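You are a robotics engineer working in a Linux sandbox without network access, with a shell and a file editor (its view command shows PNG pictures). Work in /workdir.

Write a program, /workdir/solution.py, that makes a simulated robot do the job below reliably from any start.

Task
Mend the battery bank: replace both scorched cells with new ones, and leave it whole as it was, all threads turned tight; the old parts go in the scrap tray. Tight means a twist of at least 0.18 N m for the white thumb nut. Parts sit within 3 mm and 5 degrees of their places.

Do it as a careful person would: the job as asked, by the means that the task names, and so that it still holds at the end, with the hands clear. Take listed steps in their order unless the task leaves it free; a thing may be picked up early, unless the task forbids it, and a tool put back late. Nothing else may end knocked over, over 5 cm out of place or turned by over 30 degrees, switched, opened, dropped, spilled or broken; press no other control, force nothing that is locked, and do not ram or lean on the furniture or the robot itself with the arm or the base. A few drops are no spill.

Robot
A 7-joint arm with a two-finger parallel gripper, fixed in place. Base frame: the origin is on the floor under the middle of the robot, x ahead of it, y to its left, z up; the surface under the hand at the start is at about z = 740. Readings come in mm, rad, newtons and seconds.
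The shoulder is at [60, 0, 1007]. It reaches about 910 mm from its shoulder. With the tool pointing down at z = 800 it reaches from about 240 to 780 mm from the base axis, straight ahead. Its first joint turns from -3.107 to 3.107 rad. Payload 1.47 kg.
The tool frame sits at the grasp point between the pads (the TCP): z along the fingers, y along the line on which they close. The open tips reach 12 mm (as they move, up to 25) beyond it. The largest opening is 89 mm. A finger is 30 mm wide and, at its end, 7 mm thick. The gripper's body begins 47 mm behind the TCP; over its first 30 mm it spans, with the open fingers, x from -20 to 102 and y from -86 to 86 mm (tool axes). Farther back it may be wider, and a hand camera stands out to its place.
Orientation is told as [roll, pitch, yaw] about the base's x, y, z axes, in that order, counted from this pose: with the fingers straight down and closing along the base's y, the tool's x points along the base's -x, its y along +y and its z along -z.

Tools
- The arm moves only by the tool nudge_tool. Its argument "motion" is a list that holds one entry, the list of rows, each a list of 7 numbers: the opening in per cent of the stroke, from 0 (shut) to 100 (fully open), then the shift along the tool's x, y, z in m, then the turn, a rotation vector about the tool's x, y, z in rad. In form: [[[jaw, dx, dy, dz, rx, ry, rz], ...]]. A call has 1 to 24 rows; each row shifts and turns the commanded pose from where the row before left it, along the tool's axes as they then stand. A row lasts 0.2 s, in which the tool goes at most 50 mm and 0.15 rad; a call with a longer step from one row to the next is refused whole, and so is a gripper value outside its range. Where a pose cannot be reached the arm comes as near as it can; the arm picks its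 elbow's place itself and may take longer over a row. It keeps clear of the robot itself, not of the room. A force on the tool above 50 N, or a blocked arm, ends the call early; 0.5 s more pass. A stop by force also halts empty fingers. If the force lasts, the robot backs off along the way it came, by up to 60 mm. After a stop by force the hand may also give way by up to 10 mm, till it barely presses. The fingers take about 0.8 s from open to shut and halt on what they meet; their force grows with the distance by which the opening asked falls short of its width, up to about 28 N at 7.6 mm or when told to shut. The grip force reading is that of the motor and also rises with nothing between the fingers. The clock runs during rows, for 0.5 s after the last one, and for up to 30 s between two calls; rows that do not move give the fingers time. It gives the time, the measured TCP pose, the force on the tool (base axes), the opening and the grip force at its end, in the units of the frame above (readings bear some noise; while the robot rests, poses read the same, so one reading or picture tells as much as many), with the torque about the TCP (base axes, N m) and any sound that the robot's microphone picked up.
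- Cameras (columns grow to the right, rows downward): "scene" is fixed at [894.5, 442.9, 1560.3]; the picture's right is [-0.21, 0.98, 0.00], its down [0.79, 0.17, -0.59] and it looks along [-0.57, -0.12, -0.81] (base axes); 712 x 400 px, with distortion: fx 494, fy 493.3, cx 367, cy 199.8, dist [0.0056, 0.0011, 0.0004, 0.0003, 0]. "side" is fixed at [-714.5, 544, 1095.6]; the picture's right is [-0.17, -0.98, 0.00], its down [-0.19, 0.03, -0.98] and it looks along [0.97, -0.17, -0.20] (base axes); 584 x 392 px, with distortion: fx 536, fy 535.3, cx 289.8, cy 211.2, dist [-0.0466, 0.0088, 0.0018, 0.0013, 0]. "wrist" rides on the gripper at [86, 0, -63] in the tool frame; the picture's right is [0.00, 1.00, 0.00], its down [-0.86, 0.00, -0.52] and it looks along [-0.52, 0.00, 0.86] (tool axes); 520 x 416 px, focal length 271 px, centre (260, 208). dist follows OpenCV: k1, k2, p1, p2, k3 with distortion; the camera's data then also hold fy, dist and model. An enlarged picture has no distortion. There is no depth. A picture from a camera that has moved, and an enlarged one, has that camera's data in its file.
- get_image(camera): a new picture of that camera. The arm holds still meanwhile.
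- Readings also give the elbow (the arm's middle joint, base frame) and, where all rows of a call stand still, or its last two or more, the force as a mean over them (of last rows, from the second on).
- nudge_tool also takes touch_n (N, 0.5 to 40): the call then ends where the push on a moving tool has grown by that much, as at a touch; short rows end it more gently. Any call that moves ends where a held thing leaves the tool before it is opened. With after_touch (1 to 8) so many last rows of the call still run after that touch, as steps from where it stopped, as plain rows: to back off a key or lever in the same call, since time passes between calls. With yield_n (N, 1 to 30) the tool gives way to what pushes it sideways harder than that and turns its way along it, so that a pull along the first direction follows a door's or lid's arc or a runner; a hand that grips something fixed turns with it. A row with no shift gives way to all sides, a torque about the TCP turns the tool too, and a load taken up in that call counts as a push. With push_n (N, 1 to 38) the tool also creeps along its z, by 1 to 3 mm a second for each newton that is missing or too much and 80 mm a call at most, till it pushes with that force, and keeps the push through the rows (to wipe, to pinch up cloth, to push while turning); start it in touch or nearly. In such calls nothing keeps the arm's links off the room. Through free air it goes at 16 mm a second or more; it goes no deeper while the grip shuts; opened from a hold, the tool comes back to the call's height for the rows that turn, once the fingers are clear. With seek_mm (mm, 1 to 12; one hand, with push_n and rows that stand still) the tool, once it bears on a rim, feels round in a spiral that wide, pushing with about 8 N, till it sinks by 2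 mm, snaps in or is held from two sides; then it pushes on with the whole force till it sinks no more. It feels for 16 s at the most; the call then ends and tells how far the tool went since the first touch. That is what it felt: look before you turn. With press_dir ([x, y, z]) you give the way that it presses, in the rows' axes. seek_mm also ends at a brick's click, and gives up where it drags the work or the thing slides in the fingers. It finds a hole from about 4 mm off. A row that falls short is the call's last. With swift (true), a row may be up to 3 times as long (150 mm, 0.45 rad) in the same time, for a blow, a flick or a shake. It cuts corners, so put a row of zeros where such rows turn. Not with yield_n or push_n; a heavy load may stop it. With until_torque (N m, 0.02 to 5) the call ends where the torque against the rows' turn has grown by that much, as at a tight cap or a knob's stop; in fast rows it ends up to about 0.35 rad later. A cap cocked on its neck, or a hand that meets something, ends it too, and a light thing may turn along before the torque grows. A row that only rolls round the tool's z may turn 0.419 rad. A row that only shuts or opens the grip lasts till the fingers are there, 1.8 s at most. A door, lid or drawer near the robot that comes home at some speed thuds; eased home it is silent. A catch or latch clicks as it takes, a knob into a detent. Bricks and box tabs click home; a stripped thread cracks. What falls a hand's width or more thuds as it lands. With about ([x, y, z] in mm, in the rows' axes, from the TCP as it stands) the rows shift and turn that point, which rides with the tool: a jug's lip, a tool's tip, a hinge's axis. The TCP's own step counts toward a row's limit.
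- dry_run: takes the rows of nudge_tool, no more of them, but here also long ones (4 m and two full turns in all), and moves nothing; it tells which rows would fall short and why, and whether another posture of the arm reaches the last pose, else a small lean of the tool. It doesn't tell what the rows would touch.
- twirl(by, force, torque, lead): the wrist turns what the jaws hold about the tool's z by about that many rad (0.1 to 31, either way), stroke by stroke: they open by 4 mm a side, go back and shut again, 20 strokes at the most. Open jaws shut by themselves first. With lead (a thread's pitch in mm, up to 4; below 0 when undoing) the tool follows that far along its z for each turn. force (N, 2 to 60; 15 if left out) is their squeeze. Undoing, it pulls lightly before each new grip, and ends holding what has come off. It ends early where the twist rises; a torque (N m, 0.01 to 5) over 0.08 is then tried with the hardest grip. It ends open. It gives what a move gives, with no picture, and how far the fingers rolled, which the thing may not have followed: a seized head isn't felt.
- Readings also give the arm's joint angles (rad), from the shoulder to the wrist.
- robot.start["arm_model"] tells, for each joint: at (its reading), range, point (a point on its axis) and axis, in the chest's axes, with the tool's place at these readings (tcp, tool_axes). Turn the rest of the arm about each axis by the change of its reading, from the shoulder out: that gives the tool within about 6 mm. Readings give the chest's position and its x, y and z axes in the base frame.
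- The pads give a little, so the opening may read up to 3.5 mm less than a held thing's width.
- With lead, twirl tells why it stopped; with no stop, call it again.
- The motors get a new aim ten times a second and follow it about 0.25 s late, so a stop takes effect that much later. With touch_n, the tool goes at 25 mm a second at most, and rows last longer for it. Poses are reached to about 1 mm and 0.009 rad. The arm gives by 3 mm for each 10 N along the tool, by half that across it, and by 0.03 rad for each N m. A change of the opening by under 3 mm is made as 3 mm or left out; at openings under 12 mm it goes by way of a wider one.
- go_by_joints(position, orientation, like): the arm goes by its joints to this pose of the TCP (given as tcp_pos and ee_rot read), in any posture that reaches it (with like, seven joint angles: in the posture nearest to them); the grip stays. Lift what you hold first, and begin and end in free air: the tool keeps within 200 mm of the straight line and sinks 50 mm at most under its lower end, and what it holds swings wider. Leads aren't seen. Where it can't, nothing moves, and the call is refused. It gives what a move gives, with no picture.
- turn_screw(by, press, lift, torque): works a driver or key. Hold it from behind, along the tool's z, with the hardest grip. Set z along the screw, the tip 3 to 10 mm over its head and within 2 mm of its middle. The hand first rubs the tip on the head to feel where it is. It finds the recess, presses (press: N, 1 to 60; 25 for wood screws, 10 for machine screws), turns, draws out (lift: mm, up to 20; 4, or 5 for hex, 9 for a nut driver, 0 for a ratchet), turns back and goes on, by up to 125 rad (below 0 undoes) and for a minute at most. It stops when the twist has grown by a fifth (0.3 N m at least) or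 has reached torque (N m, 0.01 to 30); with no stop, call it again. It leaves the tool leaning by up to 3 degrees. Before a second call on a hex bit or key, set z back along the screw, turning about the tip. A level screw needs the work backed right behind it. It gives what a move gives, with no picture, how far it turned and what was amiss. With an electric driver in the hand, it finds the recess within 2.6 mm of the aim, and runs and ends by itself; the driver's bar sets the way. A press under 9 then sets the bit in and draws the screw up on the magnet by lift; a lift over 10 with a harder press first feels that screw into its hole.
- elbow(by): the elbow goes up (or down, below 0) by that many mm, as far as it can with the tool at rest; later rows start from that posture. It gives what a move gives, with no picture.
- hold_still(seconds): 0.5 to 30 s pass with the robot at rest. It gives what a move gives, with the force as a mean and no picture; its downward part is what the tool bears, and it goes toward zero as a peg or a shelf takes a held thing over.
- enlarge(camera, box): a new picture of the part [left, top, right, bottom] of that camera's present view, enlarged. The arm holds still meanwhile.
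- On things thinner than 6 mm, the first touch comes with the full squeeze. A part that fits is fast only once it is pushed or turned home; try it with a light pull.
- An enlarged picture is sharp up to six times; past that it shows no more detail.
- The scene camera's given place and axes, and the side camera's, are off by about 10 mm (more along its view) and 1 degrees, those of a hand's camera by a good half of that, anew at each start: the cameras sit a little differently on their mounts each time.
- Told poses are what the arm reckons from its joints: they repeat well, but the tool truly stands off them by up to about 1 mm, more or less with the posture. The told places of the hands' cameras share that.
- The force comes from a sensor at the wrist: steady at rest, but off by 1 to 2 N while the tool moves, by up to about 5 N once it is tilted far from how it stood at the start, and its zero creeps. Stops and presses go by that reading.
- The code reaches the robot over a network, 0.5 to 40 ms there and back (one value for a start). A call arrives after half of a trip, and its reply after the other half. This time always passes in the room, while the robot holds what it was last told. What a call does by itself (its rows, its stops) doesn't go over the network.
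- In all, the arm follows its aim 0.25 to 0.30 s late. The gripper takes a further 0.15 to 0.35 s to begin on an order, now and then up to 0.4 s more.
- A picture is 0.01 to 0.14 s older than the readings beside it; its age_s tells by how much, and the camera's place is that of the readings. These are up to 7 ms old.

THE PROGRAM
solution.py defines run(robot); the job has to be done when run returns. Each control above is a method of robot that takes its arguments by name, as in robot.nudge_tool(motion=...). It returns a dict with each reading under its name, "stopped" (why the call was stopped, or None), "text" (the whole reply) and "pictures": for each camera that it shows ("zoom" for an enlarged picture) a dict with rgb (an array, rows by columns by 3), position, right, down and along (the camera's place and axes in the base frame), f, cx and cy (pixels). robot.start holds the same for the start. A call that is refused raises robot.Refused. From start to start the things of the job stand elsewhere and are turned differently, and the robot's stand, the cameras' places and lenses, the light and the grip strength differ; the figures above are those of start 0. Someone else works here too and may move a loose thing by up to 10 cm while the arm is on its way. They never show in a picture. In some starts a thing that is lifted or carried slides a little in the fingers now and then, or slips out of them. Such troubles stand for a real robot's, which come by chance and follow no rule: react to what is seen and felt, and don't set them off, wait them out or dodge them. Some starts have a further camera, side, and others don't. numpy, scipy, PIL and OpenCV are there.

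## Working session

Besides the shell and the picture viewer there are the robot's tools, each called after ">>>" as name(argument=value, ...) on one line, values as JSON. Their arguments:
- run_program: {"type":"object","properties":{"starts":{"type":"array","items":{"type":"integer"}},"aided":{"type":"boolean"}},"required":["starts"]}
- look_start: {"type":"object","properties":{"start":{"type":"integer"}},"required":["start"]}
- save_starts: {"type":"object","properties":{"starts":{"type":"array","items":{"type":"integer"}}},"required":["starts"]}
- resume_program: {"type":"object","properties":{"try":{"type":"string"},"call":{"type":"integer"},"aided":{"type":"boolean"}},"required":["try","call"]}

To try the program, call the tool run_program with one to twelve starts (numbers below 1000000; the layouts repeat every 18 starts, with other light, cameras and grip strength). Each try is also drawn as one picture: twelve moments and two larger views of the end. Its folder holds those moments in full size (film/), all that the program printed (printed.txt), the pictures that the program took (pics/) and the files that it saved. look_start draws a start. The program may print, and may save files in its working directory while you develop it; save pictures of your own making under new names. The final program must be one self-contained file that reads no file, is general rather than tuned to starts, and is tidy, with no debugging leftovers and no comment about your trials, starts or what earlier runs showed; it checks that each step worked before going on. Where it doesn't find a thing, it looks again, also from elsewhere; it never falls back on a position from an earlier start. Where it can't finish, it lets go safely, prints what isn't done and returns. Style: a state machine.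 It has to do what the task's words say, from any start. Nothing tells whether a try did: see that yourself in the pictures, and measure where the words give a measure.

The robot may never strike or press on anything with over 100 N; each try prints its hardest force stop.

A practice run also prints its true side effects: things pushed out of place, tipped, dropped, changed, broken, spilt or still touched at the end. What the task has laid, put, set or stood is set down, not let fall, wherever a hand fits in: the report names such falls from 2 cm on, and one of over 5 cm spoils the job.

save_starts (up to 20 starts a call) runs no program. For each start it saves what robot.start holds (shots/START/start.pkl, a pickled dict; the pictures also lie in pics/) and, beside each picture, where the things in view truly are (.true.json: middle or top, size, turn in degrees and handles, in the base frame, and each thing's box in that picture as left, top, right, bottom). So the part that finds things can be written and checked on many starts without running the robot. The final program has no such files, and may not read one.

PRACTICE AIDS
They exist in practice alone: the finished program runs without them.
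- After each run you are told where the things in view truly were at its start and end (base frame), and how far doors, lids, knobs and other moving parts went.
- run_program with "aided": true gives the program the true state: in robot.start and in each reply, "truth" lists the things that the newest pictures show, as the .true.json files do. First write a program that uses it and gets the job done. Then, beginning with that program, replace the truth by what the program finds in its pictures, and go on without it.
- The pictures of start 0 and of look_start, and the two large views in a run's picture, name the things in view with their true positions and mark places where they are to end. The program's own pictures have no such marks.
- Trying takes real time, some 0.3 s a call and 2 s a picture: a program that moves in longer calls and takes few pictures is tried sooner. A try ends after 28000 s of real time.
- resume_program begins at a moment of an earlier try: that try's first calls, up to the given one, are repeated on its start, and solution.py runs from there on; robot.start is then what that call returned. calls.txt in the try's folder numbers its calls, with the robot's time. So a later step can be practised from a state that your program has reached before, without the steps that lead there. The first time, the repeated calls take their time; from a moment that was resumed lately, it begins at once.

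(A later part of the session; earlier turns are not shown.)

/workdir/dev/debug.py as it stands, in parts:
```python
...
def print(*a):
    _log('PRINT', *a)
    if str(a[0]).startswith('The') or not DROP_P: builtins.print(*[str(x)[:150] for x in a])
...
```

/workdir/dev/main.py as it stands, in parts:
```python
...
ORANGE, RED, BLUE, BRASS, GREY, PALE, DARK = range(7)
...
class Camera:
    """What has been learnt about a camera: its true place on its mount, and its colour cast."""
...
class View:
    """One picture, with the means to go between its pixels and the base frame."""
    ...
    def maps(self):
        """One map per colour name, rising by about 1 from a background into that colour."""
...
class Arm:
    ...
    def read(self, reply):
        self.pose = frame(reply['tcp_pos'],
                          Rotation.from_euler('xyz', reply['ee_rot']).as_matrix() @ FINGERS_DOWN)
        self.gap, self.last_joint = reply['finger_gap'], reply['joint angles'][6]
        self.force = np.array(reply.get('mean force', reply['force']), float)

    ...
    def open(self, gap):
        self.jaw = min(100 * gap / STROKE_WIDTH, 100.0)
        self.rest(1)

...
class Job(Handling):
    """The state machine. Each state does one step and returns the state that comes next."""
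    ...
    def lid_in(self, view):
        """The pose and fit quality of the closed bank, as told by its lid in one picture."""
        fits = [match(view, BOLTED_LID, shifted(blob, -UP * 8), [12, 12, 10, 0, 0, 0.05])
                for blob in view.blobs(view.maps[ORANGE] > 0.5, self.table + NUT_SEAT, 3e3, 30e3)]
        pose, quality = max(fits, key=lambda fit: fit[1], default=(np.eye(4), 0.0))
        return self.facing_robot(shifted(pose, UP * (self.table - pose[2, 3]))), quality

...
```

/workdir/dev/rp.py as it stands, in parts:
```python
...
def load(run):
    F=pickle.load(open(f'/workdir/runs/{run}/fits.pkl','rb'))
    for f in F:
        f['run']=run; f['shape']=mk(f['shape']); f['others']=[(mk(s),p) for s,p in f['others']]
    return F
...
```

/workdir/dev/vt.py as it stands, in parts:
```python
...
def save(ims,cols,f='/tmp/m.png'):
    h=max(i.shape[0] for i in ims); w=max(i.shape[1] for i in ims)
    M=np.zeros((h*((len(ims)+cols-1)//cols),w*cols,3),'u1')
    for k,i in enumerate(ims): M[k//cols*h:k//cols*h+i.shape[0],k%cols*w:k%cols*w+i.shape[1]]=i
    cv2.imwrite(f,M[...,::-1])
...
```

>>> run_program(starts=[44,45,46,47,48,49,50,51], aided=true)

```text
start 44: the program ran to its end; ended at 888 s after 665 calls; force stops 0; side effects: none; picture: runs/024_start44/film.png
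truly, at the start (base frame, mm): blue cell middle [484.0, 505.0, 798.0], turned -45.0 degrees; blue cell middle [698.0, 500.0, 772.0], turned 117.0 degrees; blue cell middle [520.0, 468.0, 798.0], turned -45.0 degrees; blue cell middle [539.0, 450.0, 798.0], turned -45.0 degrees; blue cell middle [574.0, 317.0, 772.0], turned -58.0 degrees; blue cell middle [576.0, 413.0, 798.0], turned -45.0 degrees; orange contact lid middle [530.0, 459.0, 844.0], turned -45.0 degrees; white thumb nut middle [460.0, 528.0, 846.0], turned -45.0 degrees; white thumb nut middle [599.0, 390.0, 846.0], turned -45.0 degrees; scorched cell middle [502.0, 486.0, 798.0], turned -45.0 degrees; scorched cell middle [557.0, 431.0, 798.0], turned -45.0 degrees; scrap tray top [374.0, 614.0, 744.0], turned -45.0 degrees; white patch lead middle [153.0, 666.0, 742.0]; white plug middle [66.0, 723.0, 746.0], turned -135.0 degrees; white plug middle [95.0, 753.0, 746.0], turned 45.0 degrees
truly, at the end (base frame, mm): blue cell middle [483.0, 504.0, 798.0], turned -45.0 degrees; blue cell middle [501.0, 486.0, 798.0], turned 101.0 degrees; blue cell middle [519.0, 467.0, 798.0], turned -45.0 degrees; blue cell middle [538.0, 449.0, 798.0], turned -45.0 degrees; blue cell middle [556.0, 430.0, 798.0], turned -43.0 degrees; blue cell middle [574.0, 412.0, 798.0], turned -45.0 degrees; orange contact lid middle [528.0, 458.0, 844.0], turned -45.0 degrees; white thumb nut middle [460.0, 528.0, 846.0], turned -80.0 degrees; white thumb nut middle [598.0, 388.0, 846.0], turned -61.0 degrees; scorched cell middle [364.0, 591.0, 753.0], turned -133.0 degrees; scorched cell middle [335.0, 624.0, 776.0], turned -46.0 degrees; scrap tray top [374.0, 614.0, 744.0], turned -45.0 degrees; cell holder middle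 [685.0, 303.0, 750.0], turned -45.0 degrees; battery bank case middle [529.0, 458.0, 795.0], turned -45.0 degrees
The battery bank is mended.

start 45: the program ran to its end; ended at 963 s after 731 calls; force stops 0; side effects: bank nut on the floor; picture: runs/024_start45/film.png
truly, at the start (base frame, mm): blue cell middle [549.0, 165.0, 798.0], turned -90.0 degrees; blue cell middle [410.0, -137.0, 772.0], turned 62.0 degrees; blue cell middle [549.0, 113.0, 798.0], turned -90.0 degrees; blue cell middle [549.0, 87.0, 798.0], turned -90.0 degrees; blue cell middle [667.0, -134.0, 772.0], turned -162.0 degrees; blue cell middle [549.0, 35.0, 798.0], turned -90.0 degrees; orange contact lid middle [549.0, 100.0, 844.0], turned -90.0 degrees; white thumb nut middle [549.0, 198.0, 846.0], turned -90.0 degrees; white thumb nut middle [549.0, 2.0, 846.0], turned -90.0 degrees; scorched cell middle [549.0, 139.0, 798.0], turned -90.0 degrees; scorched cell middle [549.0, 61.0, 798.0], turned -90.0 degrees; scrap tray top [549.0, 320.0, 744.0], turned -90.0 degrees; white patch lead middle [429.0, 513.0, 742.0]; scrap tray middle [549.0, 320.0, 755.0], turned -90.0 degrees; white plug middle [408.0, 615.0, 746.0], turned -180.0 degrees; yellow patch lead middle [539.0, 513.0, 742.0]
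truly, at the end (base frame, mm): blue cell middle [545.0, 165.0, 798.0], turned -89.0 degrees; blue cell middle [547.0, 61.0, 798.0], turned -29.0 degrees; blue cell middle [546.0, 113.0, 798.0], turned -89.0 degrees; blue cell middle [546.0, 87.0, 798.0], turned -89.0 degrees; blue cell middle [545.0, 138.0, 798.0], turned 55.0 degrees; blue cell middle [547.0, 35.0, 798.0], turned -89.0 degrees; orange contact lid middle [546.0, 101.0, 844.0], turned -89.0 degrees; white thumb nut middle [544.0, 198.0, 846.0], turned -35.0 degrees; white thumb nut middle [288.0, -203.0, 7.0], turned -132.0 degrees; scorched cell middle [529.0, 284.0, 776.0], turned -91.0 degrees; scorched cell middle [529.0, 307.0, 776.0], turned -79.0 degrees; scrap tray top [549.0, 320.0, 744.0], turned -90.0 degrees; cell holder middle [549.0, -120.0, 750.0], turned -90.0 degrees; battery bank case middle [546.0, 100.0, 795.0], turned -89.0 degrees
The job is not finished: nuts not tightened (1).

start 46: the program ran to its end; ended at 594 s after 483 calls; force stops 0; side effects: none; picture: runs/024_start46/film.png
truly, at the start (base frame, mm): blue cell middle [342.0, 505.0, 798.0], turned -45.0 degrees; blue cell middle [550.0, 448.0, 772.0], turned -78.0 degrees; blue cell middle [379.0, 468.0, 798.0], turned -45.0 degrees; blue cell middle [397.0, 450.0, 798.0], turned -45.0 degrees; blue cell middle [460.0, 297.0, 772.0], turned -63.0 degrees; blue cell middle [434.0, 413.0, 798.0], turned -45.0 degrees; orange contact lid middle [388.0, 459.0, 844.0], turned -45.0 degrees; white thumb nut middle [319.0, 528.0, 846.0], turned -45.0 degrees; white thumb nut middle [458.0, 390.0, 846.0], turned -45.0 degrees; scorched cell middle [361.0, 486.0, 798.0], turned -45.0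 degrees; scorched cell middle [416.0, 431.0, 798.0], turned -45.0 degrees; scrap tray top [233.0, 614.0, 744.0], turned -45.0 degrees; cell holder middle [544.0, 303.0, 750.0], turned -45.0 degrees; battery bank case middle [388.0, 459.0, 795.0], turned -45.0 degrees
truly, at the end (base frame, mm): blue cell middle [342.0, 504.0, 798.0], turned -45.0 degrees; blue cell middle [361.0, 486.0, 798.0], turned -78.0 degrees; blue cell middle [378.0, 468.0, 798.0], turned -45.0 degrees; blue cell middle [397.0, 449.0, 798.0], turned -45.0 degrees; blue cell middle [415.0, 430.0, 798.0], turned -118.0 degrees; blue cell middle [433.0, 412.0, 798.0], turned -45.0 degrees; orange contact lid middle [388.0, 458.0, 844.0], turned -45.0 degrees; white thumb nut middle [301.0, 565.0, 747.0], turned -38.0 degrees; white thumb nut middle [464.0, 238.0, 747.0], turned -45.0 degrees; scorched cell middle [243.0, 576.0, 776.0], turned -46.0 degrees; scorched cell middle [219.0, 599.0, 776.0], turned 30.0 degrees; scrap tray top [233.0, 615.0, 744.0], turned -45.0 degrees; cell holder middle [544.0, 303.0, 750.0], turned -45.0 degrees; battery bank case middle [388.0, 458.0, 795.0], turned -45.0 degrees; leaflet middle [558.0, 649.0, 873.0], turned -49.0 degrees
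The job is not finished: nuts not tightened (2).

start 47: the program ran to its end; ended at 605 s after 533 calls; force stops 0; side effects: bank old was dropped, not set down; picture: runs/024_start47/film.png
truly, at the start (base frame, mm): blue cell middle [448.0, 399.0, 798.0], turned -45.0 degrees; blue cell middle [513.0, 94.0, 772.0], turned 117.0 degrees; blue cell middle [485.0, 362.0, 798.0], turned -45.0 degrees; blue cell middle [503.0, 344.0, 798.0], turned -45.0 degrees; blue cell middle [660.0, 299.0, 772.0], turned -59.0 degrees; blue cell middle [540.0, 307.0, 798.0], turned -45.0 degrees; orange contact lid middle [494.0, 353.0, 844.0], turned -45.0 degrees; white thumb nut middle [425.0, 422.0, 846.0], turned -45.0 degrees; white thumb nut middle [564.0, 284.0, 846.0], turned -45.0 degrees; scorched cell middle [467.0, 380.0, 798.0], turned -45.0 degrees; scorched cell middle [522.0, 325.0, 798.0], turned -45.0 degrees; scrap tray top [339.0, 508.0, 744.0], turned -45.0 degrees; white patch lead middle [118.0, 560.0, 742.0]; white plug middle [30.0, 617.0, 746.0], turned -135.0 degrees; white plug middle [60.0, 647.0, 746.0], turned 45.0 degrees; yellow patch lead middle [195.0, 638.0, 742.0]
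truly, at the end (base frame, mm): blue cell middle [448.0, 399.0, 798.0], turned -45.0 degrees; blue cell middle [522.0, 325.0, 798.0], turned 117.0 degrees; blue cell middle [485.0, 362.0, 798.0], turned -45.0 degrees; blue cell middle [503.0, 343.0, 798.0], turned -45.0 degrees; blue cell middle [468.0, 265.0, 749.0], turned 42.0 degrees; blue cell middle [540.0, 307.0, 798.0], turned -45.0 degrees; orange contact lid middle [406.0, 264.0, 753.0], turned -45.0 degrees; white thumb nut middle [314.0, 385.0, 747.0], turned -51.0 degrees; white thumb nut middle [541.0, 187.0, 747.0], turned -30.0 degrees; scorched cell middle [350.0, 470.0, 776.0], turned -35.0 degrees; scorched cell middle [418.0, 290.0, 749.0], turned 45.0 degrees; scrap tray top [339.0, 508.0, 744.0], turned -45.0 degrees; battery bank case middle [494.0, 353.0, 795.0], turned -45.0 degrees; scrap tray middle [339.0, 508.0, 755.0], turned -45.0 degrees; cell holder middle [650.0, 197.0, 750.0], turned -45.0 degrees; leaflet middle [605.0, 649.0, 873.0], turned -37.0 degrees
The job is not finished: scorched cells not in the tray (1), new cells not in the bank (1), lid not on (1), nuts not tightened (2).

start 48: the program ran to its end; ended at 926 s after 707 calls; force stops 0; side effects: none; picture: runs/024_start48/film.png
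truly, at the start (base frame, mm): blue cell middle [413.0, 434.0, 798.0], turned -45.0 degrees; blue cell middle [416.0, 205.0, 772.0], turned 98.0 degrees; blue cell middle [450.0, 397.0, 798.0], turned -45.0 degrees; blue cell middle [468.0, 379.0, 798.0], turned -45.0 degrees; blue cell middle [506.0, 448.0, 772.0], turned 142.0 degrees; blue cell middle [505.0, 342.0, 798.0], turned -45.0 degrees; orange contact lid middle [459.0, 388.0, 844.0], turned -45.0 degrees; white thumb nut middle [390.0, 457.0, 846.0], turned -45.0 degrees; white thumb nut middle [528.0, 319.0, 846.0], turned -45.0 degrees; scorched cell middle [431.0, 416.0, 798.0], turned -45.0 degrees; scorched cell middle [486.0, 361.0, 798.0], turned -45.0 degrees; scrap tray top [303.0, 544.0, 744.0], turned -45.0 degrees; battery bank case middle [459.0, 388.0, 795.0], turned -45.0 degrees; scrap tray middle [303.0, 544.0, 755.0], turned -45.0 degrees; leaflet middle [628.0, 587.0, 873.0], turned -53.0 degrees; cell holder middle [614.0, 233.0, 750.0], turned -45.0 degrees
truly, at the end (base frame, mm): blue cell middle [413.0, 434.0, 798.0], turned -45.0 degrees; blue cell middle [486.0, 361.0, 798.0], turned -7.0 degrees; blue cell middle [449.0, 397.0, 798.0], turned -45.0 degrees; blue cell middle [468.0, 379.0, 798.0], turned -45.0 degrees; blue cell middle [432.0, 416.0, 798.0], turned 127.0 degrees; blue cell middle [505.0, 342.0, 798.0], turned -45.0 degrees; orange contact lid middle [460.0, 388.0, 844.0], turned -45.0 degrees; white thumb nut middle [389.0, 457.0, 846.0], turned -79.0 degrees; white thumb nut middle [528.0, 319.0, 846.0], turned 7.0 degrees; scorched cell middle [314.0, 505.0, 776.0], turned -45.0 degrees; scorched cell middle [298.0, 521.0, 776.0], turned -45.0 degrees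; scrap tray top [303.0, 544.0, 744.0], turned -45.0 degrees; battery bank case middle [459.0, 388.0, 795.0], turned -45.0 degrees; cell holder middle [614.0, 233.0, 750.0], turned -45.0 degrees; scrap tray middle [303.0, 544.0, 755.0], turned -45.0 degrees; leaflet middle [628.0, 587.0, 873.0], turned -53.0 degrees
The battery bank is mended.

start 49: the program ran to its end; ended at 558 s after 468 calls; force stops 0; side effects: none; picture: runs/024_start49/film.png
truly, at the start (base frame, mm): blue cell middle [342.0, 505.0, 798.0], turned -45.0 degrees; blue cell middle [597.0, 332.0, 772.0], turned -36.0 degrees; blue cell middle [379.0, 468.0, 798.0], turned -45.0 degrees; blue cell middle [397.0, 450.0, 798.0], turned -45.0 degrees; blue cell middle [357.0, 351.0, 772.0], turned -94.0 degrees; blue cell middle [434.0, 413.0, 798.0], turned -45.0 degrees; orange contact lid middle [388.0, 459.0, 844.0], turned -45.0 degrees; white thumb nut middle [319.0, 528.0, 846.0], turned -45.0 degrees; white thumb nut middle [458.0, 390.0, 846.0], turned -45.0 degrees; scorched cell middle [361.0, 486.0, 798.0], turned -45.0 degrees; scorched cell middle [416.0, 431.0, 798.0], turned -45.0 degrees; scrap tray top [233.0, 614.0, 744.0], turned -45.0 degrees; battery bank case middle [388.0, 459.0, 795.0], turned -45.0 degrees; cell holder middle [544.0, 303.0, 750.0], turned -45.0 degrees
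truly, at the end (base frame, mm): blue cell middle [342.0, 505.0, 798.0], turned -45.0 degrees; blue cell middle [597.0, 332.0, 772.0], turned -36.0 degrees; blue cell middle [379.0, 468.0, 798.0], turned -45.0 degrees; blue cell middle [397.0, 449.0, 798.0], turned -45.0 degrees; blue cell middle [353.0, 341.0, 754.0], turned 138.0 degrees; blue cell middle [434.0, 412.0, 798.0], turned -45.0 degrees; orange contact lid middle [282.0, 353.0, 753.0], turned -46.0 degrees; white thumb nut middle [207.0, 491.0, 747.0], turned -64.0 degrees; white thumb nut middle [423.0, 312.0, 747.0], turned -39.0 degrees; scorched cell middle [244.0, 575.0, 776.0], turned -45.0 degrees; scorched cell middle [228.0, 591.0, 776.0], turned -45.0 degrees; scrap tray top [233.0, 614.0, 744.0], turned -45.0 degrees; cell holder middle [544.0, 303.0, 750.0], turned -45.0 degrees; battery bank case middle [388.0, 458.0, 795.0], turned -45.0 degrees
The job is not finished: new cells not in the bank (2), lid not on (1), nuts not tightened (2).

start 50: the program ran to its end; ended at 28 s after 28 calls; force stops 0; side effects: none; picture: runs/024_start50/film.png
truly, at the start (base frame, mm): blue cell middle [413.0, 576.0, 798.0], turned -45.0 degrees; blue cell middle [610.0, 465.0, 772.0], turned 135.0 degrees; blue cell middle [450.0, 539.0, 798.0], turned -45.0 degrees; blue cell middle [468.0, 520.0, 798.0], turned -45.0 degrees; blue cell middle [682.0, 327.0, 772.0], turned 85.0 degrees; blue cell middle [505.0, 484.0, 798.0], turned -45.0 degrees; orange contact lid middle [459.0, 530.0, 844.0], turned -45.0 degrees; white thumb nut middle [390.0, 599.0, 846.0], turned -45.0 degrees; white thumb nut middle [528.0, 460.0, 846.0], turned -45.0 degrees; scorched cell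 middle [431.0, 557.0, 798.0], turned -45.0 degrees; scorched cell middle [486.0, 502.0, 798.0], turned -45.0 degrees; scrap tray top [303.0, 685.0, 744.0], turned -45.0 degrees; cell holder middle [614.0, 374.0, 750.0], turned -45.0 degrees; battery bank case middle [459.0, 530.0, 795.0], turned -45.0 degrees
truly, at the end (base frame, mm): blue cell middle [413.0, 576.0, 798.0], turned -45.0 degrees; blue cell middle [610.0, 465.0, 772.0], turned 135.0 degrees; blue cell middle [450.0, 539.0, 798.0], turned -45.0 degrees; blue cell middle [468.0, 520.0, 798.0], turned -45.0 degrees; blue cell middle [682.0, 327.0, 772.0], turned 85.0 degrees; blue cell middle [505.0, 484.0, 798.0], turned -45.0 degrees; orange contact lid middle [459.0, 530.0, 844.0], turned -45.0 degrees; white thumb nut middle [390.0, 599.0, 846.0], turned -45.0 degrees; white thumb nut middle [528.0, 460.0, 846.0], turned -45.0 degrees; scorched cell middle [431.0, 557.0, 798.0], turned -45.0 degrees; scorched cell middle [486.0, 502.0, 798.0], turned -45.0 degrees; scrap tray top [303.0, 685.0, 744.0], turned -45.0 degrees; leaflet middle [676.0, 633.0, 873.0], turned -58.0 degrees; cell holder middle [614.0, 374.0, 750.0], turned -45.0 degrees; battery bank case middle [459.0, 530.0, 795.0], turned -45.0 degrees; scrap tray middle [303.0, 685.0, 755.0], turned -45.0 degrees
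The job is not finished: scorched cells not in the tray (2), new cells not in the bank (2), lid not on (1), nuts not tightened (2).

start 51: the program ran to its end; ended at 925 s after 683 calls; force stops 0; side effects: bank old was dropped, not set down; picture: runs/024_start51/film.png
truly, at the start (base frame, mm): blue cell middle [307.0, 540.0, 798.0], turned -45.0 degrees; blue cell middle [233.0, 408.0, 772.0], turned -62.0 degrees; blue cell middle [344.0, 503.0, 798.0], turned -45.0 degrees; blue cell middle [362.0, 485.0, 798.0], turned -45.0 degrees; blue cell middle [553.0, 469.0, 772.0], turned 64.0 degrees; blue cell middle [399.0, 448.0, 798.0], turned -45.0 degrees; orange contact lid middle [353.0, 494.0, 844.0], turned -45.0 degrees; white thumb nut middle [284.0, 564.0, 846.0], turned -45.0 degrees; white thumb nut middle [422.0, 425.0, 846.0], turned -45.0 degrees; scorched cell middle [325.0, 522.0, 798.0], turned -45.0 degrees; scorched cell middle [380.0, 467.0, 798.0], turned -45.0 degrees; scrap tray top [197.0, 650.0, 744.0], turned -45.0 degrees; cell holder middle [508.0, 339.0, 750.0], turned -45.0 degrees; battery bank case middle [353.0, 494.0, 795.0], turned -45.0 degrees
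truly, at the end (base frame, mm): blue cell middle [306.0, 539.0, 798.0], turned -45.0 degrees; blue cell middle [325.0, 521.0, 798.0], turned -143.0 degrees; blue cell middle [343.0, 503.0, 798.0], turned -45.0 degrees; blue cell middle [361.0, 484.0, 798.0], turned -45.0 degrees; blue cell middle [379.0, 466.0, 798.0], turned 64.0 degrees; blue cell middle [398.0, 448.0, 798.0], turned -45.0 degrees; orange contact lid middle [352.0, 494.0, 844.0], turned -45.0 degrees; white thumb nut middle [283.0, 563.0, 846.0], turned -93.0 degrees; white thumb nut middle [421.0, 424.0, 846.0], turned -72.0 degrees; scorched cell middle [214.0, 660.0, 753.0], turned -8.0 degrees; scorched cell middle [207.0, 614.0, 753.0], turned 104.0 degrees; scrap tray top [197.0, 650.0, 744.0], turned -45.0 degrees; cell holder middle [508.0, 339.0, 750.0], turned -45.0 degrees; battery bank case middle [352.0, 494.0, 795.0], turned -45.0 degrees
The battery bank is mended.
```

```bash
cd /workdir/dev; python3 sum.py 024_start{44,45,46,47,48,49,50,51}
```

```text
== 024_start44
INJECT drop lid from [1.0,-72.0,139.0] row 2 of 5
INJECT drop scorched cell from [-184.0,-20.0,51.0] row 0 of 1
    #251 T old[-211,-25,12]t90y-88
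INJECT drop scorched cell from [38.0,-0.0,74.0] row 1 of 4
PRINT scrap_cell: nothing bears the scorched cell where it was to be set down
INJECT drop scorched cell from [-220.0,-7.0,-3.0] row 3 of 7
PRINT The battery bank is mended.
== 024_start45
INJECT drop thumb nut from [-96.0,0.0,140.0] row 0 of 4
    #119 T nut[-89,-56,7]t180y-83
INJECT drop thumb nut from [99.0,-2.0,140.0] row 3 of 4
    #212 T nut[-90,-56,7]t180y-83 | T nut[305,-260,-733]t180y-42! | B nut[-90,-30,26]t180
INJECT drop new cell from [39.0,0.0,76.0] row 0 of 2
    #398 T new[150,-29,9]t90y-2 | T nut[-89,-56,7]t180y-83 | T nut[305,-260,-733]t180y-42! | B nut[-89,-29,26]t180
INJECT drop new cell from [135.0,-89.0,59.0] row 8 of 24
PRINT fit_nut: the hand cannot get at the thumb nut
    #704 T nut[299,-265,-733]t180y-43! | B nut[-90,-25,26]t180
PRINT fit_nut: the hand cannot get at the thumb nut
PRINT The job is not finished: nuts not tightened (1).
== 024_start46
INJECT drop thumb nut from [-98.0,-0.0,140.0] row 2 of 4
    #117 T nut[-137,15,7]t180y7! | B nut[-134,15,13]t90
INJECT drop scorched cell from [39.0,-72.0,74.0] row 0 of 2
INJECT drop new cell from [164.0,-64.0,49.0] row 5 of 6
    #314 T new[77,-74,9]t90y-95 | T nut[-137,14,7]t180y7! | B nut[-137,13,13]t90
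INJECT drop new cell from [107.0,-77.0,35.0] row 1 of 3
PRINT fit_nut: the hand cannot get at the thumb nut
    #456 T nut[-138,14,7]t180y7! | B nut[-138,13,13]t90
PRINT fit_nut: the hand cannot get at the thumb nut
   (x2)
PRINT The job is not finished: nuts not tightened (2).
== 024_start47
INJECT drop scorched cell from [39.0,-0.0,74.0] row 2 of 4
    #252 T old[-10,-99,9]t90y90
PRINT scrap_cell: the scorched cell is not where it was
   (x3)
    #353 T old[-9,-99,9]t90y90! | B old[0,-98,9]t90
PRINT scrap_cell: the scorched cell is not where it was
    #386 T old[-10,-98,9]t90y90
PRINT scrap_cell: the scorched cell is not where it was
    #442 T old[-10,-98,9]t90y90! | B oldNone
INJECT drop new cell from [154.0,-72.0,50.0] row 6 of 9
PRINT The job is not finished: scorched cells not in the tray (1), new cells not in the bank (1), lid not on (1), nuts n
== 024_start48
INJECT drop thumb nut from [98.0,-1.0,140.0] row 0 of 4
INJECT drop new cell from [99.0,-160.0,50.0] row 1 of 5
INJECT drop new cell from [67.0,-106.0,49.0] row 1 of 3
    #321 T new[89,-88,9]t90y80
INJECT drop new cell from [-32.0,-93.0,59.0] row 8 of 12
PRINT fit_cell: the new cell does not sit in its place
    #443 T new[38,-1,58]t180y38!
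PRINT The battery bank is mended.
== 024_start49
INJECT drop thumb nut from [98.0,-72.0,49.0] row 1 of 3
INJECT drop new cell from [54.0,-98.0,25.0] row 0 of 2
INJECT drop new cell from [39.0,-72.0,50.0] row 0 of 1
    #317 T new[59,-108,14]t82y-177! | B newNone
PRINT recover: not found: new cell
   (x4)
PRINT The job is not finished: new cells not in the bank (2), lid not on (1), nuts not tightened (2).
== 024_start50
PRINT locate: the arm did not get to where it was sent
   (x7)
PRINT The job is not finished: scorched cells not in the tray (2), new cells not in the bank (2), lid not on (1), nuts n
== 024_start51
INJECT drop lid from [0.0,-72.0,140.0] row 3 of 5
INJECT drop scorched cell from [39.0,-72.0,55.0] row 6 of 12
    #265 T old[-155,-77,9]t90y-82
INJECT drop scorched cell from [-123.0,-69.0,106.0] row 1 of 6
    #295 T old[-215,20,13]t90y37! | T old[-188,-17,13]t90y149! | B old[-181,-21,36]t0 | B old[-204,7,13]t90
INJECT drop new cell from [-39.0,0.0,76.0] row 1 of 2
    #644 T old[-215,20,13]t90y37! | T old[-187,-17,13]t90y149 | B old[-209,12,13]t90
PRINT The battery bank is mended.
```

```bash
cd /workdir/runs; head -12 024_start50/log.txt | cut -c1-330; python3 - <<'EOF'
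import pickle
s=pickle.load(open('/workdir/runs/024_start50/start.pkl','rb')); print(s['tcp_pos'],s['ee_rot'],s['joint angles'],s['chest position'])
EOF
head -5 022_start32/log.txt | cut -c1-200; head -5 021_start14/log.txt | cut -c1-200
```

```text
locate #0 t0
  #1 t3 n24  p[655.0,302.6,1034.3] q7 -1.39 F[-0.3,0.1,0.1] Mz0.00 gap88.8  out of reach, approached as far as the arm can: row 11 (row 11: the arm is stretched; short by 26.0 mm and 0.122 rad)
  #2 t6 n8  p[543.4,473.6,987.7] q7 -0.08 F[-0.3,0.0,0.1] Mz0.00 gap88.8  
  #3 t7 n19  p[583.8,474.1,991.9] q7 0.02 F[0.0,-0.4,0.7] Mz0.02 gap88.8  out of reach, approached as far as the arm can: row 2 (row 2: the arm is stretched; short by 29.0 mm and 0.087 rad)
  #4 t8 n18  p[585.1,473.7,991.7] q7 0.02 F[-0.1,-0.2,0.1] Mz0.01 gap88.8  out of reach, approached as far as the arm can: row 1 (row 1: the arm is stretched; short by 34.0 mm and 0.087 rad)
PRINT locate: the arm did not get to where it was sent
recover #4 t8
  #5 t8 n1  p[585.0,473.6,991.4] q7 0.02 F[-0.1,-0.2,0.2] Mz0.00 gap88.8  
locate #5 t8
  #6 t9 n18  p[585.7,473.0,991.7] q7 0.03 F[-0.2,-0.5,0.0] Mz0.01 gap88.8  out of reach, approached as far as the arm can: row 1 (row 1: the arm is stretched; short by 34.0 mm and 0.087 rad)
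  #7 t10 n18  p[587.6,472.1,990.6] q7 0.04 F[0.2,-0.5,-0.1] Mz0.01 gap88.8  out of reach, approached as far as the arm can: row 1 (row 1: the arm is stretched; short by 32.0 mm and 0.087 rad)
  #8 t11 n18  p[588.5,471.7,990.5] q7 0.03 F[-0.1,-0.3,0.1] Mz0.01 gap88.8  out of reach, approached as far as the arm can: row 1 (row 1: the arm is stretched; short by 33.0 mm and 0.087 rad)
[406.5, 221.4, 1027.5] [0.0, 0.0, 0.0] [0.927, -0.241, -0.323, 2.105, -0.079, 1.265, -2.505] [-0.0, -0.0, 1007.2]
locate #0 t0
  #1 t4 n19  p[418.0,508.2,1050.4] q7 0.34 F[0.1,0.0,-0.1] Mz0.00 gap88.9  
calibrate #2 t4
  #3 t6 n5  p[-0.2,-29.5,226.6] q7 0.20 F[-0.2,0.1,0.2] Mz0.00 gap88.9  
  #4 t7 n1  p[0.0,-31.0,223.6] q7 0.21 F[0.0,0.1,0.0] Mz0.00 gap88.9  
locate #0 t0
  #1 t5 n19  p[452.9,508.2,1051.6] q7 0.10 F[-0.3,0.1,-0.2] Mz-0.02 gap88.8  
calibrate #2 t5
  #3 t6 n5  p[0.2,-30.6,225.3] q7 0.04 F[0.6,-0.2,0.3] Mz-0.01 gap88.8  
  #4 t7 n1  p[-0.2,-29.6,225.0] q7 0.04 F[0.2,0.1,0.3] Mz0.00 gap88.8  
```

View /workdir/runs/024_start50/film.png

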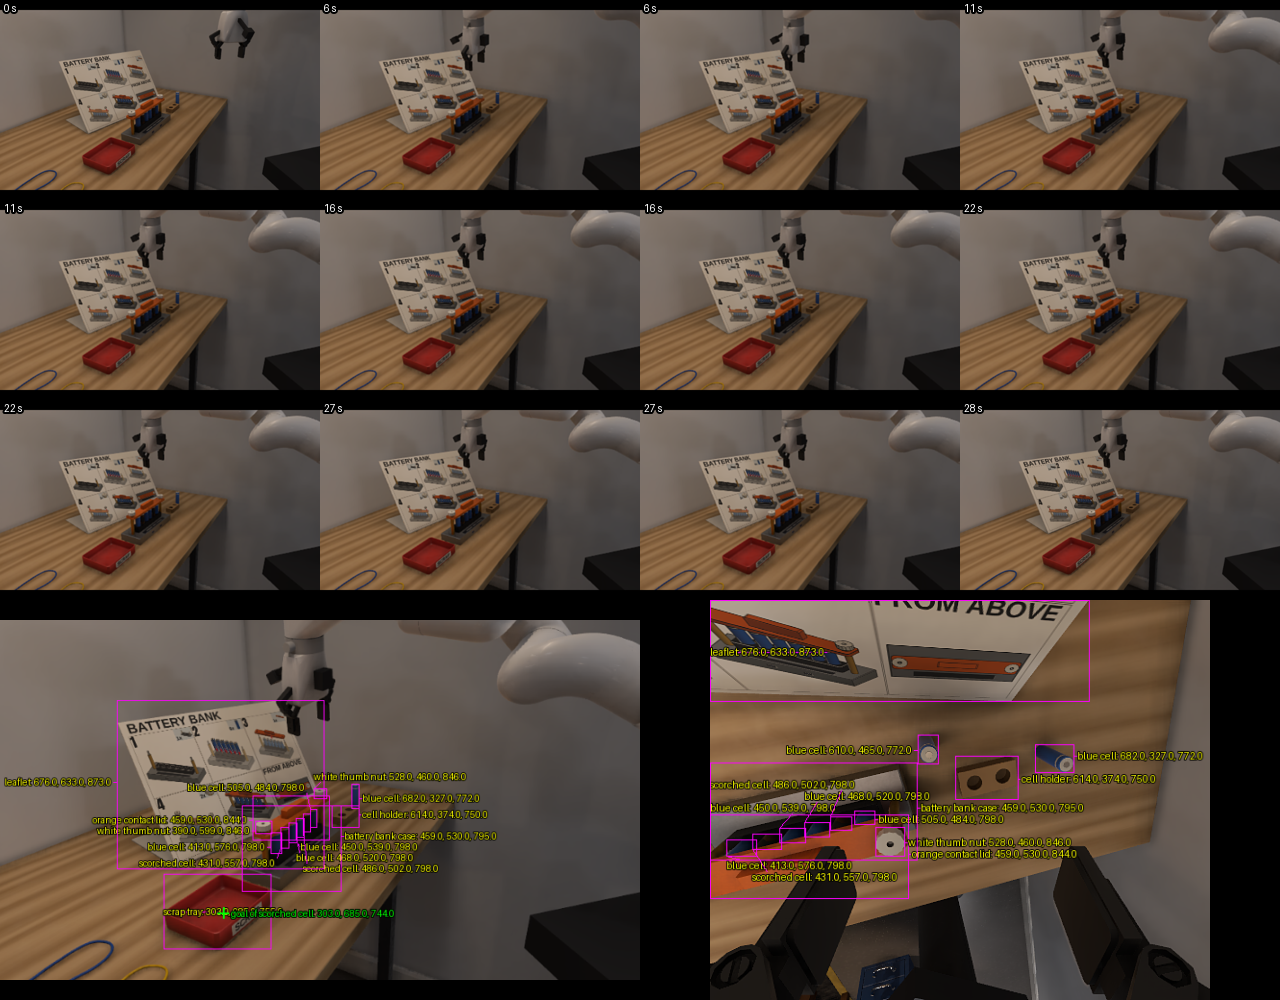

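```bash
cd /workdir/dev; cat > t13.py <<'EOF'
exec(open('/workdir/dev/main.py').read())
import pickle,glob,sys
class R:
    def __init__(s,st): s.start=st
files=sorted(glob.glob('/workdir/runs/02[1-9]*/start.pkl'))+sorted(glob.glob('/workdir/shots/*/start.pkl'))
for f in files:
    st=pickle.load(open(f,'rb')); j=Job(R(st))
    T=[t['centre'] for t in st.get('truth',[]) if t['name']=='orange contact lid']
    if not T:
        import json
        T=[t['centre'] for g in glob.glob(f[:-9]+'pics/000*.true.json') for t in json.load(open(g))['things'] if t['name']=='orange contact lid']
    out=[]
    for v in (View(st['pictures']['scene'],Camera()),j.first_view):
        p,q=j.lid_in(v); out.append((round(q,2),int(np.linalg.norm(p[:2,3]-T[0][:2])) if q else -1))
    best=max(out)
    if best[1]>40 or best[0]<.5 or any(q>.3 and e>60 for q,e in out): print(f.split('/')[-2],[(float(q),e) for q,e in out])
print(len(files))
EOF
python3 t13.py
```

```text
021_start9 [(0.36, 710), (0.72, 7)]
024_start44 [(0.22, 30), (0.36, 281)]
024_start45 [(0.18, 155), (0.21, 498)]
024_start50 [(0.37, 767), (0.23, 89)]
3 [(0.78, 12), (0.41, 241)]
9 [(0.36, 710), (0.72, 7)]
58
```

```bash
cd /workdir/dev; cat > t14.py <<'EOF'
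exec(open('/workdir/dev/vt.py').read()); exec(open('/workdir/dev/main.py').read())
import sys
ims=[]
for r in sys.argv[1:]:
    st=pickle.load(open(f'/workdir/runs/{r}/start.pkl','rb')); v=View(st['pictures']['scene'],Camera()); print(r,v.told[:3,3].round(),v.focal,v.size)
    im=v.rgb.copy(); m=(v.maps[ORANGE]>.5); im2=im.copy(); im2[m]=(0,255,0)
    ims+=[cv2.resize(im2,None,fx=.8,fy=.8)]
save(ims,2)
EOF
python3 t14.py 024_start50 024_start45 024_start44 021_start9; head -4 ../runs/024_start45/log.txt | cut -c1-150;  head -4 ../runs/024_start44/log.txt | cut -c1-150
```

```text
024_start50 [-299.  672. 1152.] 471.7 [712 400]
024_start45 [-148.  476. 1117.] 542.1 [712 400]
024_start44 [ 458. -105. 1505.] 542.1 [712 400]
021_start9 [-478.  568. 1174.] 542.1 [712 400]
locate #0 t0
  #1 t4 n17  p[343.3,434.5,1051.7] q7 -0.08 F[0.0,-0.4,-0.2] Mz0.00 gap88.9  
  #3 t6 n8  p[517.1,246.0,1051.1] q7 -0.02 F[-0.2,-0.1,0.6] Mz-0.01 gap88.9  
calibrate #4 t6
locate #0 t0
  #1 t6 n24  p[472.0,548.2,1052.7] q7 1.00 F[-0.1,0.5,0.8] Mz-0.01 gap88.9  
  #2 t7 n2  p[505.5,556.6,1052.0] q7 1.21 F[-0.8,0.7,1.1] Mz-0.05 gap88.9  
calibrate #3 t7
```

View /tmp/m.png

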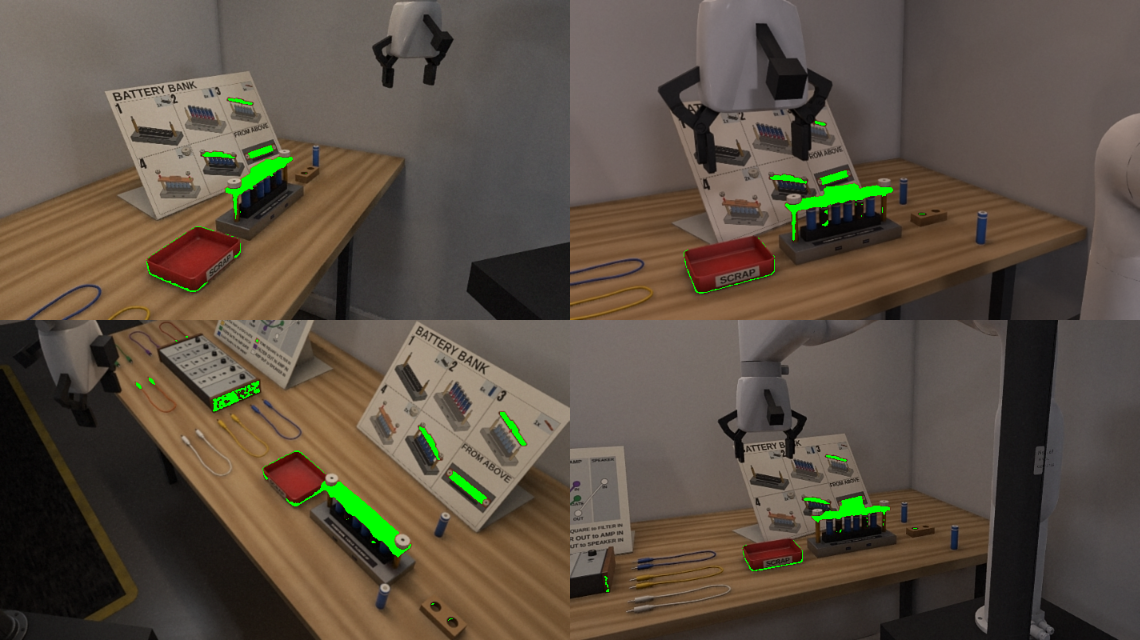

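```bash
cd /workdir/runs; awk '/INJECT drop new cell from \[-32/{f=1} f' 024_start48/log.txt | grep -E "new cell|^fit_cell|^close|PRINT|blue" | cut -c1-150 | head -24; echo; grep -E "scorched" 024_start47/log.txt | grep -E "is_still|fits" | awk '$5>"q0.6" || /is_still/' | cut -c1-150 | sed -n 2,12p; echo;  grep -E "fits thumb" 024_start46/log.txt | head -8 | cut -c1-140; grep -E "fits thumb" 024_start45/log.txt | grep -E "FIT#2[0-9][0-9]" | sort -k5 -r | head -6 | cut -c1-140
```

```text
INJECT drop new cell from [-32.0,-93.0,59.0] row 8 of 12
PRINT fit_cell: a move was stopped: the held thing left the tool
 FIT#385 is_still_there new cell q0.57 at[-8.5,76.0,0.5] tilt0.0 d[-0.2,0.0,0.0] ERR[1.4,1.5,1.0] ttilt 0
 FIT#392 fits new cell q0.89 at[19.3,-84.0,9.0] tilt90.0 d[0.1,-0.2,0.0] ERR[-5.9,-0.2,0.0] ttilt 90
 FIT#392 fits new cell q0.76 at[-46.9,-96.0,9.0] tilt90.0 d[1.2,0.6,0.0] ERR[-8.1,-0.6,0.0] ttilt 90
   TRUE   blue cell [-7.0,-90.0,9.0] tilt 90 yaw 100
   TRUE   blue cell [-10.0,74.0,32.0] tilt 0 yaw -173
   BELIEF new cell ('[-12.0,-90.0,9.0]', 'tilt 90')
   BELIEF new cell ('[-9.0,76.0,33.0]', 'tilt 0')
fit_cell #399 t501
make_handy #399 t501 new cell
pick #399 t501 new cell
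 FIT#403 is_still_there new cell q0.96 at[23.6,-82.9,9.0] tilt90.0 d[4.2,1.1,0.0] ERR[-1.6,0.9,0.0] ttilt 90
 FIT#409 refine_held new cell q0.39 at[23.4,-83.1,33.2] tilt89.9 d[0.2,0.1,-0.0] ERR[-1.1,0.0,0.3] ttilt 90
 FIT#409 refine_held new cell q0.42 at[23.5,-83.1,35.1] tilt90.0 d[0.3,0.0,1.9] ERR[-1.0,0.0,2.1] ttilt 90
pick #415 t526 new cell
 FIT#420 is_still_there new cell q0.49 at[64.3,-105.5,0.0] tilt0.0 d[3.0,-1.0,0.0] ERR[4.6,1.0,0.5] ttilt 180
 FIT#431 refine_held new cell q0.28 at[38.8,0.6,75.7] tilt0.1 d[-0.1,0.0,-0.1] ERR[4.9,0.5,0.2] ttilt 180
 FIT#431 refine_held new cell q0.43 at[38.6,0.6,80.7] tilt0.3 d[-0.2,0.0,4.9] ERR[4.9,0.5,5.2] ttilt 180
 FIT#436 refine_held new cell q0.27 at[38.8,0.3,49.7] tilt0.4 d[-0.0,0.0,-0.1] ERR[4.1,0.7,4.2] ttilt 180
 FIT#436 refine_held new cell q0.30 at[38.9,0.3,43.7] tilt0.4 d[0.1,0.0,-6.1] ERR[4.1,0.7,-1.8] ttilt 180
 FIT#436 refine_held new cell q0.54 at[34.0,0.4,46.2] tilt0.5 d[-4.8,0.1,-3.6] ERR[-0.8,0.8,0.7] ttilt 180
 FIT#438 refine_held new cell q0.79 at[37.4,-0.3,27.4] tilt0.8 d[0.0,0.1,0.1] ERR[0.4,0.6,0.9] ttilt 179
 FIT#438 refine_held new cell q0.79 at[37.3,-0.3,27.4] tilt0.8 d[-0.1,0.1,0.1] ERR[0.3,0.6,0.9] ttilt 179

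 FIT#265 is_still_there scorched cell q0.63 at[-184.4,-19.2,4.0] tilt0.0 d[-1.3,-0.5,0.0] ERR[0.6,0.3,0.5] ttilt 0
 FIT#279 fits scorched cell q0.96 at[-31.8,-97.7,9.0] tilt90.0 d[-0.9,-0.1,0.0] ERR[10.4,0.9,-0.0] ttilt 90
 FIT#279 fits scorched cell q0.89 at[22.9,-97.9,9.0] tilt90.0 d[-0.2,0.1,0.0] ERR[0.1,1.0,-0.0] ttilt 90
 FIT#283 is_still_there scorched cell q0.02 at[22.7,-98.1,9.0] tilt90.0 d[-0.1,-0.3,0.0] ERR[-0.1,0.6,-0.0] ttilt 90
 FIT#297 is_still_there scorched cell q0.63 at[-184.6,-19.1,4.0] tilt0.0 d[-0.1,0.1,0.0] ERR[0.4,0.4,0.5] ttilt 0
 FIT#303 fits scorched cell q0.66 at[-160.0,-17.7,0.5] tilt0.0 d[-2.4,1.0,0.0] ERR[25.0,1.8,-3.0] ttilt 0
 FIT#305 fits scorched cell q0.61 at[-160.2,54.9,9.0] tilt90.0 d[2.5,2.3,0.0] ERR[24.7,41.9,-27.0] ttilt 0
 FIT#305 fits scorched cell q0.62 at[-157.1,54.4,13.0] tilt90.0 d[2.4,1.8,0.0] ERR[27.8,41.4,-23.0] ttilt 0
 FIT#315 fits scorched cell q0.96 at[-31.7,-97.7,9.0] tilt90.0 d[-0.8,-0.4,0.0] ERR[10.4,0.9,-0.0] ttilt 90
 FIT#315 fits scorched cell q0.92 at[23.0,-97.8,9.0] tilt90.0 d[-0.3,0.0,0.0] ERR[0.1,0.9,-0.0] ttilt 90
 FIT#315 fits scorched cell q0.92 at[23.0,-97.8,9.0] tilt90.0 d[-0.1,-0.0,0.0] ERR[0.1,0.9,-0.0] ttilt 90

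 FIT#130 fits thumb nut q0.46 at[33.4,-40.9,38.7] tilt90.0 d[-0.5,1.0,0.0] ERR[-62.0,-34.0,-67.3] ttilt 0
 FIT#130 fits thumb nut q0.57 at[45.2,-23.7,38.7] tilt90.0 d[0.8,0.3,0.0] ERR[-52.3,-31.6,-67.3] ttilt 0
 FIT#130 fits thumb nut q0.48 at[38.9,-43.1,32.7] tilt90.0 d[0.1,-0.3,0.0] ERR[-57.5,-36.1,-73.3] ttilt 0
 FIT#130 fits thumb nut q0.58 at[43.0,-24.5,32.7] tilt90.0 d[0.9,0.3,0.0] ERR[-54.4,-32.4,-73.3] ttilt 0
 FIT#130 fits thumb nut q0.43 at[33.8,-23.5,32.7] tilt90.0 d[-1.0,0.6,0.0] ERR[-65.1,-31.2,-73.3] ttilt 0
 FIT#130 fits thumb nut q0.41 at[38.8,-23.2,38.7] tilt90.0 d[-4.5,0.2,0.0] ERR[-59.6,-31.0,-67.3] ttilt 0
 FIT#130 fits thumb nut q0.42 at[29.2,-41.5,32.7] tilt90.0 d[-0.7,1.0,0.0] ERR[-66.0,-34.7,-73.3] ttilt 0
 FIT#130 fits thumb nut q0.26 at[41.2,-33.4,20.0] tilt0.0 d[-0.4,-0.8,0.0] ERR[-56.0,-33.8,-78.5] ttilt 0
 FIT#241 fits thumb nut q0.70 at[-89.5,-29.6,35.0] tilt180.0 d[-0.7,-0.7,0.0] ERR[0.2,26.4,20.4] ttilt 180
 FIT#241 fits thumb nut q0.69 at[-100.0,-29.7,32.7] tilt90.0 d[-0.6,-0.8,0.0] ERR[-2.8,26.5,25.6] ttilt 180
 FIT#241 fits thumb nut q0.65 at[-103.3,-29.7,38.7] tilt90.0 d[-0.6,-0.8,0.0] ERR[-6.1,26.5,31.6] ttilt 180
 FIT#231 fits thumb nut q0.59 at[-336.8,-120.3,12.7] tilt90.0 d[0.9,0.9,0.0] ERR[-254.6,-64.3,5.6] ttilt 180
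 FIT#231 fits thumb nut q0.57 at[-341.4,-113.9,12.7] tilt90.0 d[-0.1,0.6,0.0] ERR[-256.6,-63.5,5.6] ttilt 180
 FIT#231 fits thumb nut q0.56 at[-353.8,-125.5,15.0] tilt180.0 d[0.2,0.6,0.0] ERR[-264.1,-69.5,0.4] ttilt 180
```

```bash
cd /workdir/dev; grep -E "fits thumb" ../runs/024_start46/log.txt | grep -E "at.-1[23]" | head -5 | cut -c1-120; grep -E "fits new" ../runs/024_start49/log.txt | grep -E "FIT#3[2-4]" | sort -k5 -r | head -3 | cut -c1-130; n=$(grep -E "fits thumb" ../runs/024_start46/log.txt | grep -E "at.-1[23]" | head -1 | sed 's/.*FIT#\([0-9]*\).*/\1/'); m=$(grep -E "fits new" ../runs/024_start49/log.txt | grep -E "FIT#3[2-4]" | sort -k5 -r | head -1 | sed 's/.*FIT#\([0-9]*\).*/\1/'); python3 rp.py 024_start45:241 024_start46:$n 024_start47:283 024_start49:$m 024_start48:392,420; python3 -c "
import cv2; im=cv2.imread('/tmp/m.png'); cv2.imwrite('/tmp/m.png',cv2.resize(im,None,fx=.8,fy=.8,interpolation=cv2.INTER_AREA))"
```

```text
 FIT#137 fits thumb nut q0.84 at[-125.5,18.6,12.7] tilt90.0 d[0.6,0.4,0.0] ERR[4.4,0.8,5.7] ttilt 180
 FIT#137 fits thumb nut q0.67 at[-139.2,12.0,15.0] tilt180.0 d[-0.8,-0.7,0.0] ERR[-2.4,-3.0,0.5] ttilt 180
 FIT#137 fits thumb nut q0.73 at[-126.0,13.9,12.7] tilt90.0 d[0.3,0.3,0.0] ERR[3.4,-0.5,5.7] ttilt 180
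 FIT#137 fits thumb nut q0.78 at[-129.1,22.0,12.7] tilt90.0 d[0.4,-0.1,0.0] ERR[3.2,1.1,5.7] ttilt 180
 FIT#137 fits thumb nut q0.65 at[-137.0,13.2,0.0] tilt0.0 d[-1.1,-0.9,0.0] ERR[-0.2,-1.8,0.5] ttilt 180
 FIT#343 fits new cell q0.95 at[59.8,-139.2,9.0] tilt90.0 d[-0.0,-1.2,0.0] ERR[-0.4,1.6,-5.2] ttilt 82
 FIT#338 fits new cell q0.46 at[58.1,-105.2,0.5] tilt0.0 d[0.0,2.6,0.0] ERR[-0.9,3.0,18.8] ttilt 82
 FIT#339 fits new cell q0.30 at[38.5,19.4,26.0] tilt0.0 d[0.0,0.8,0.0] ERR[24.8,20.2,0.3] ttilt 0
```

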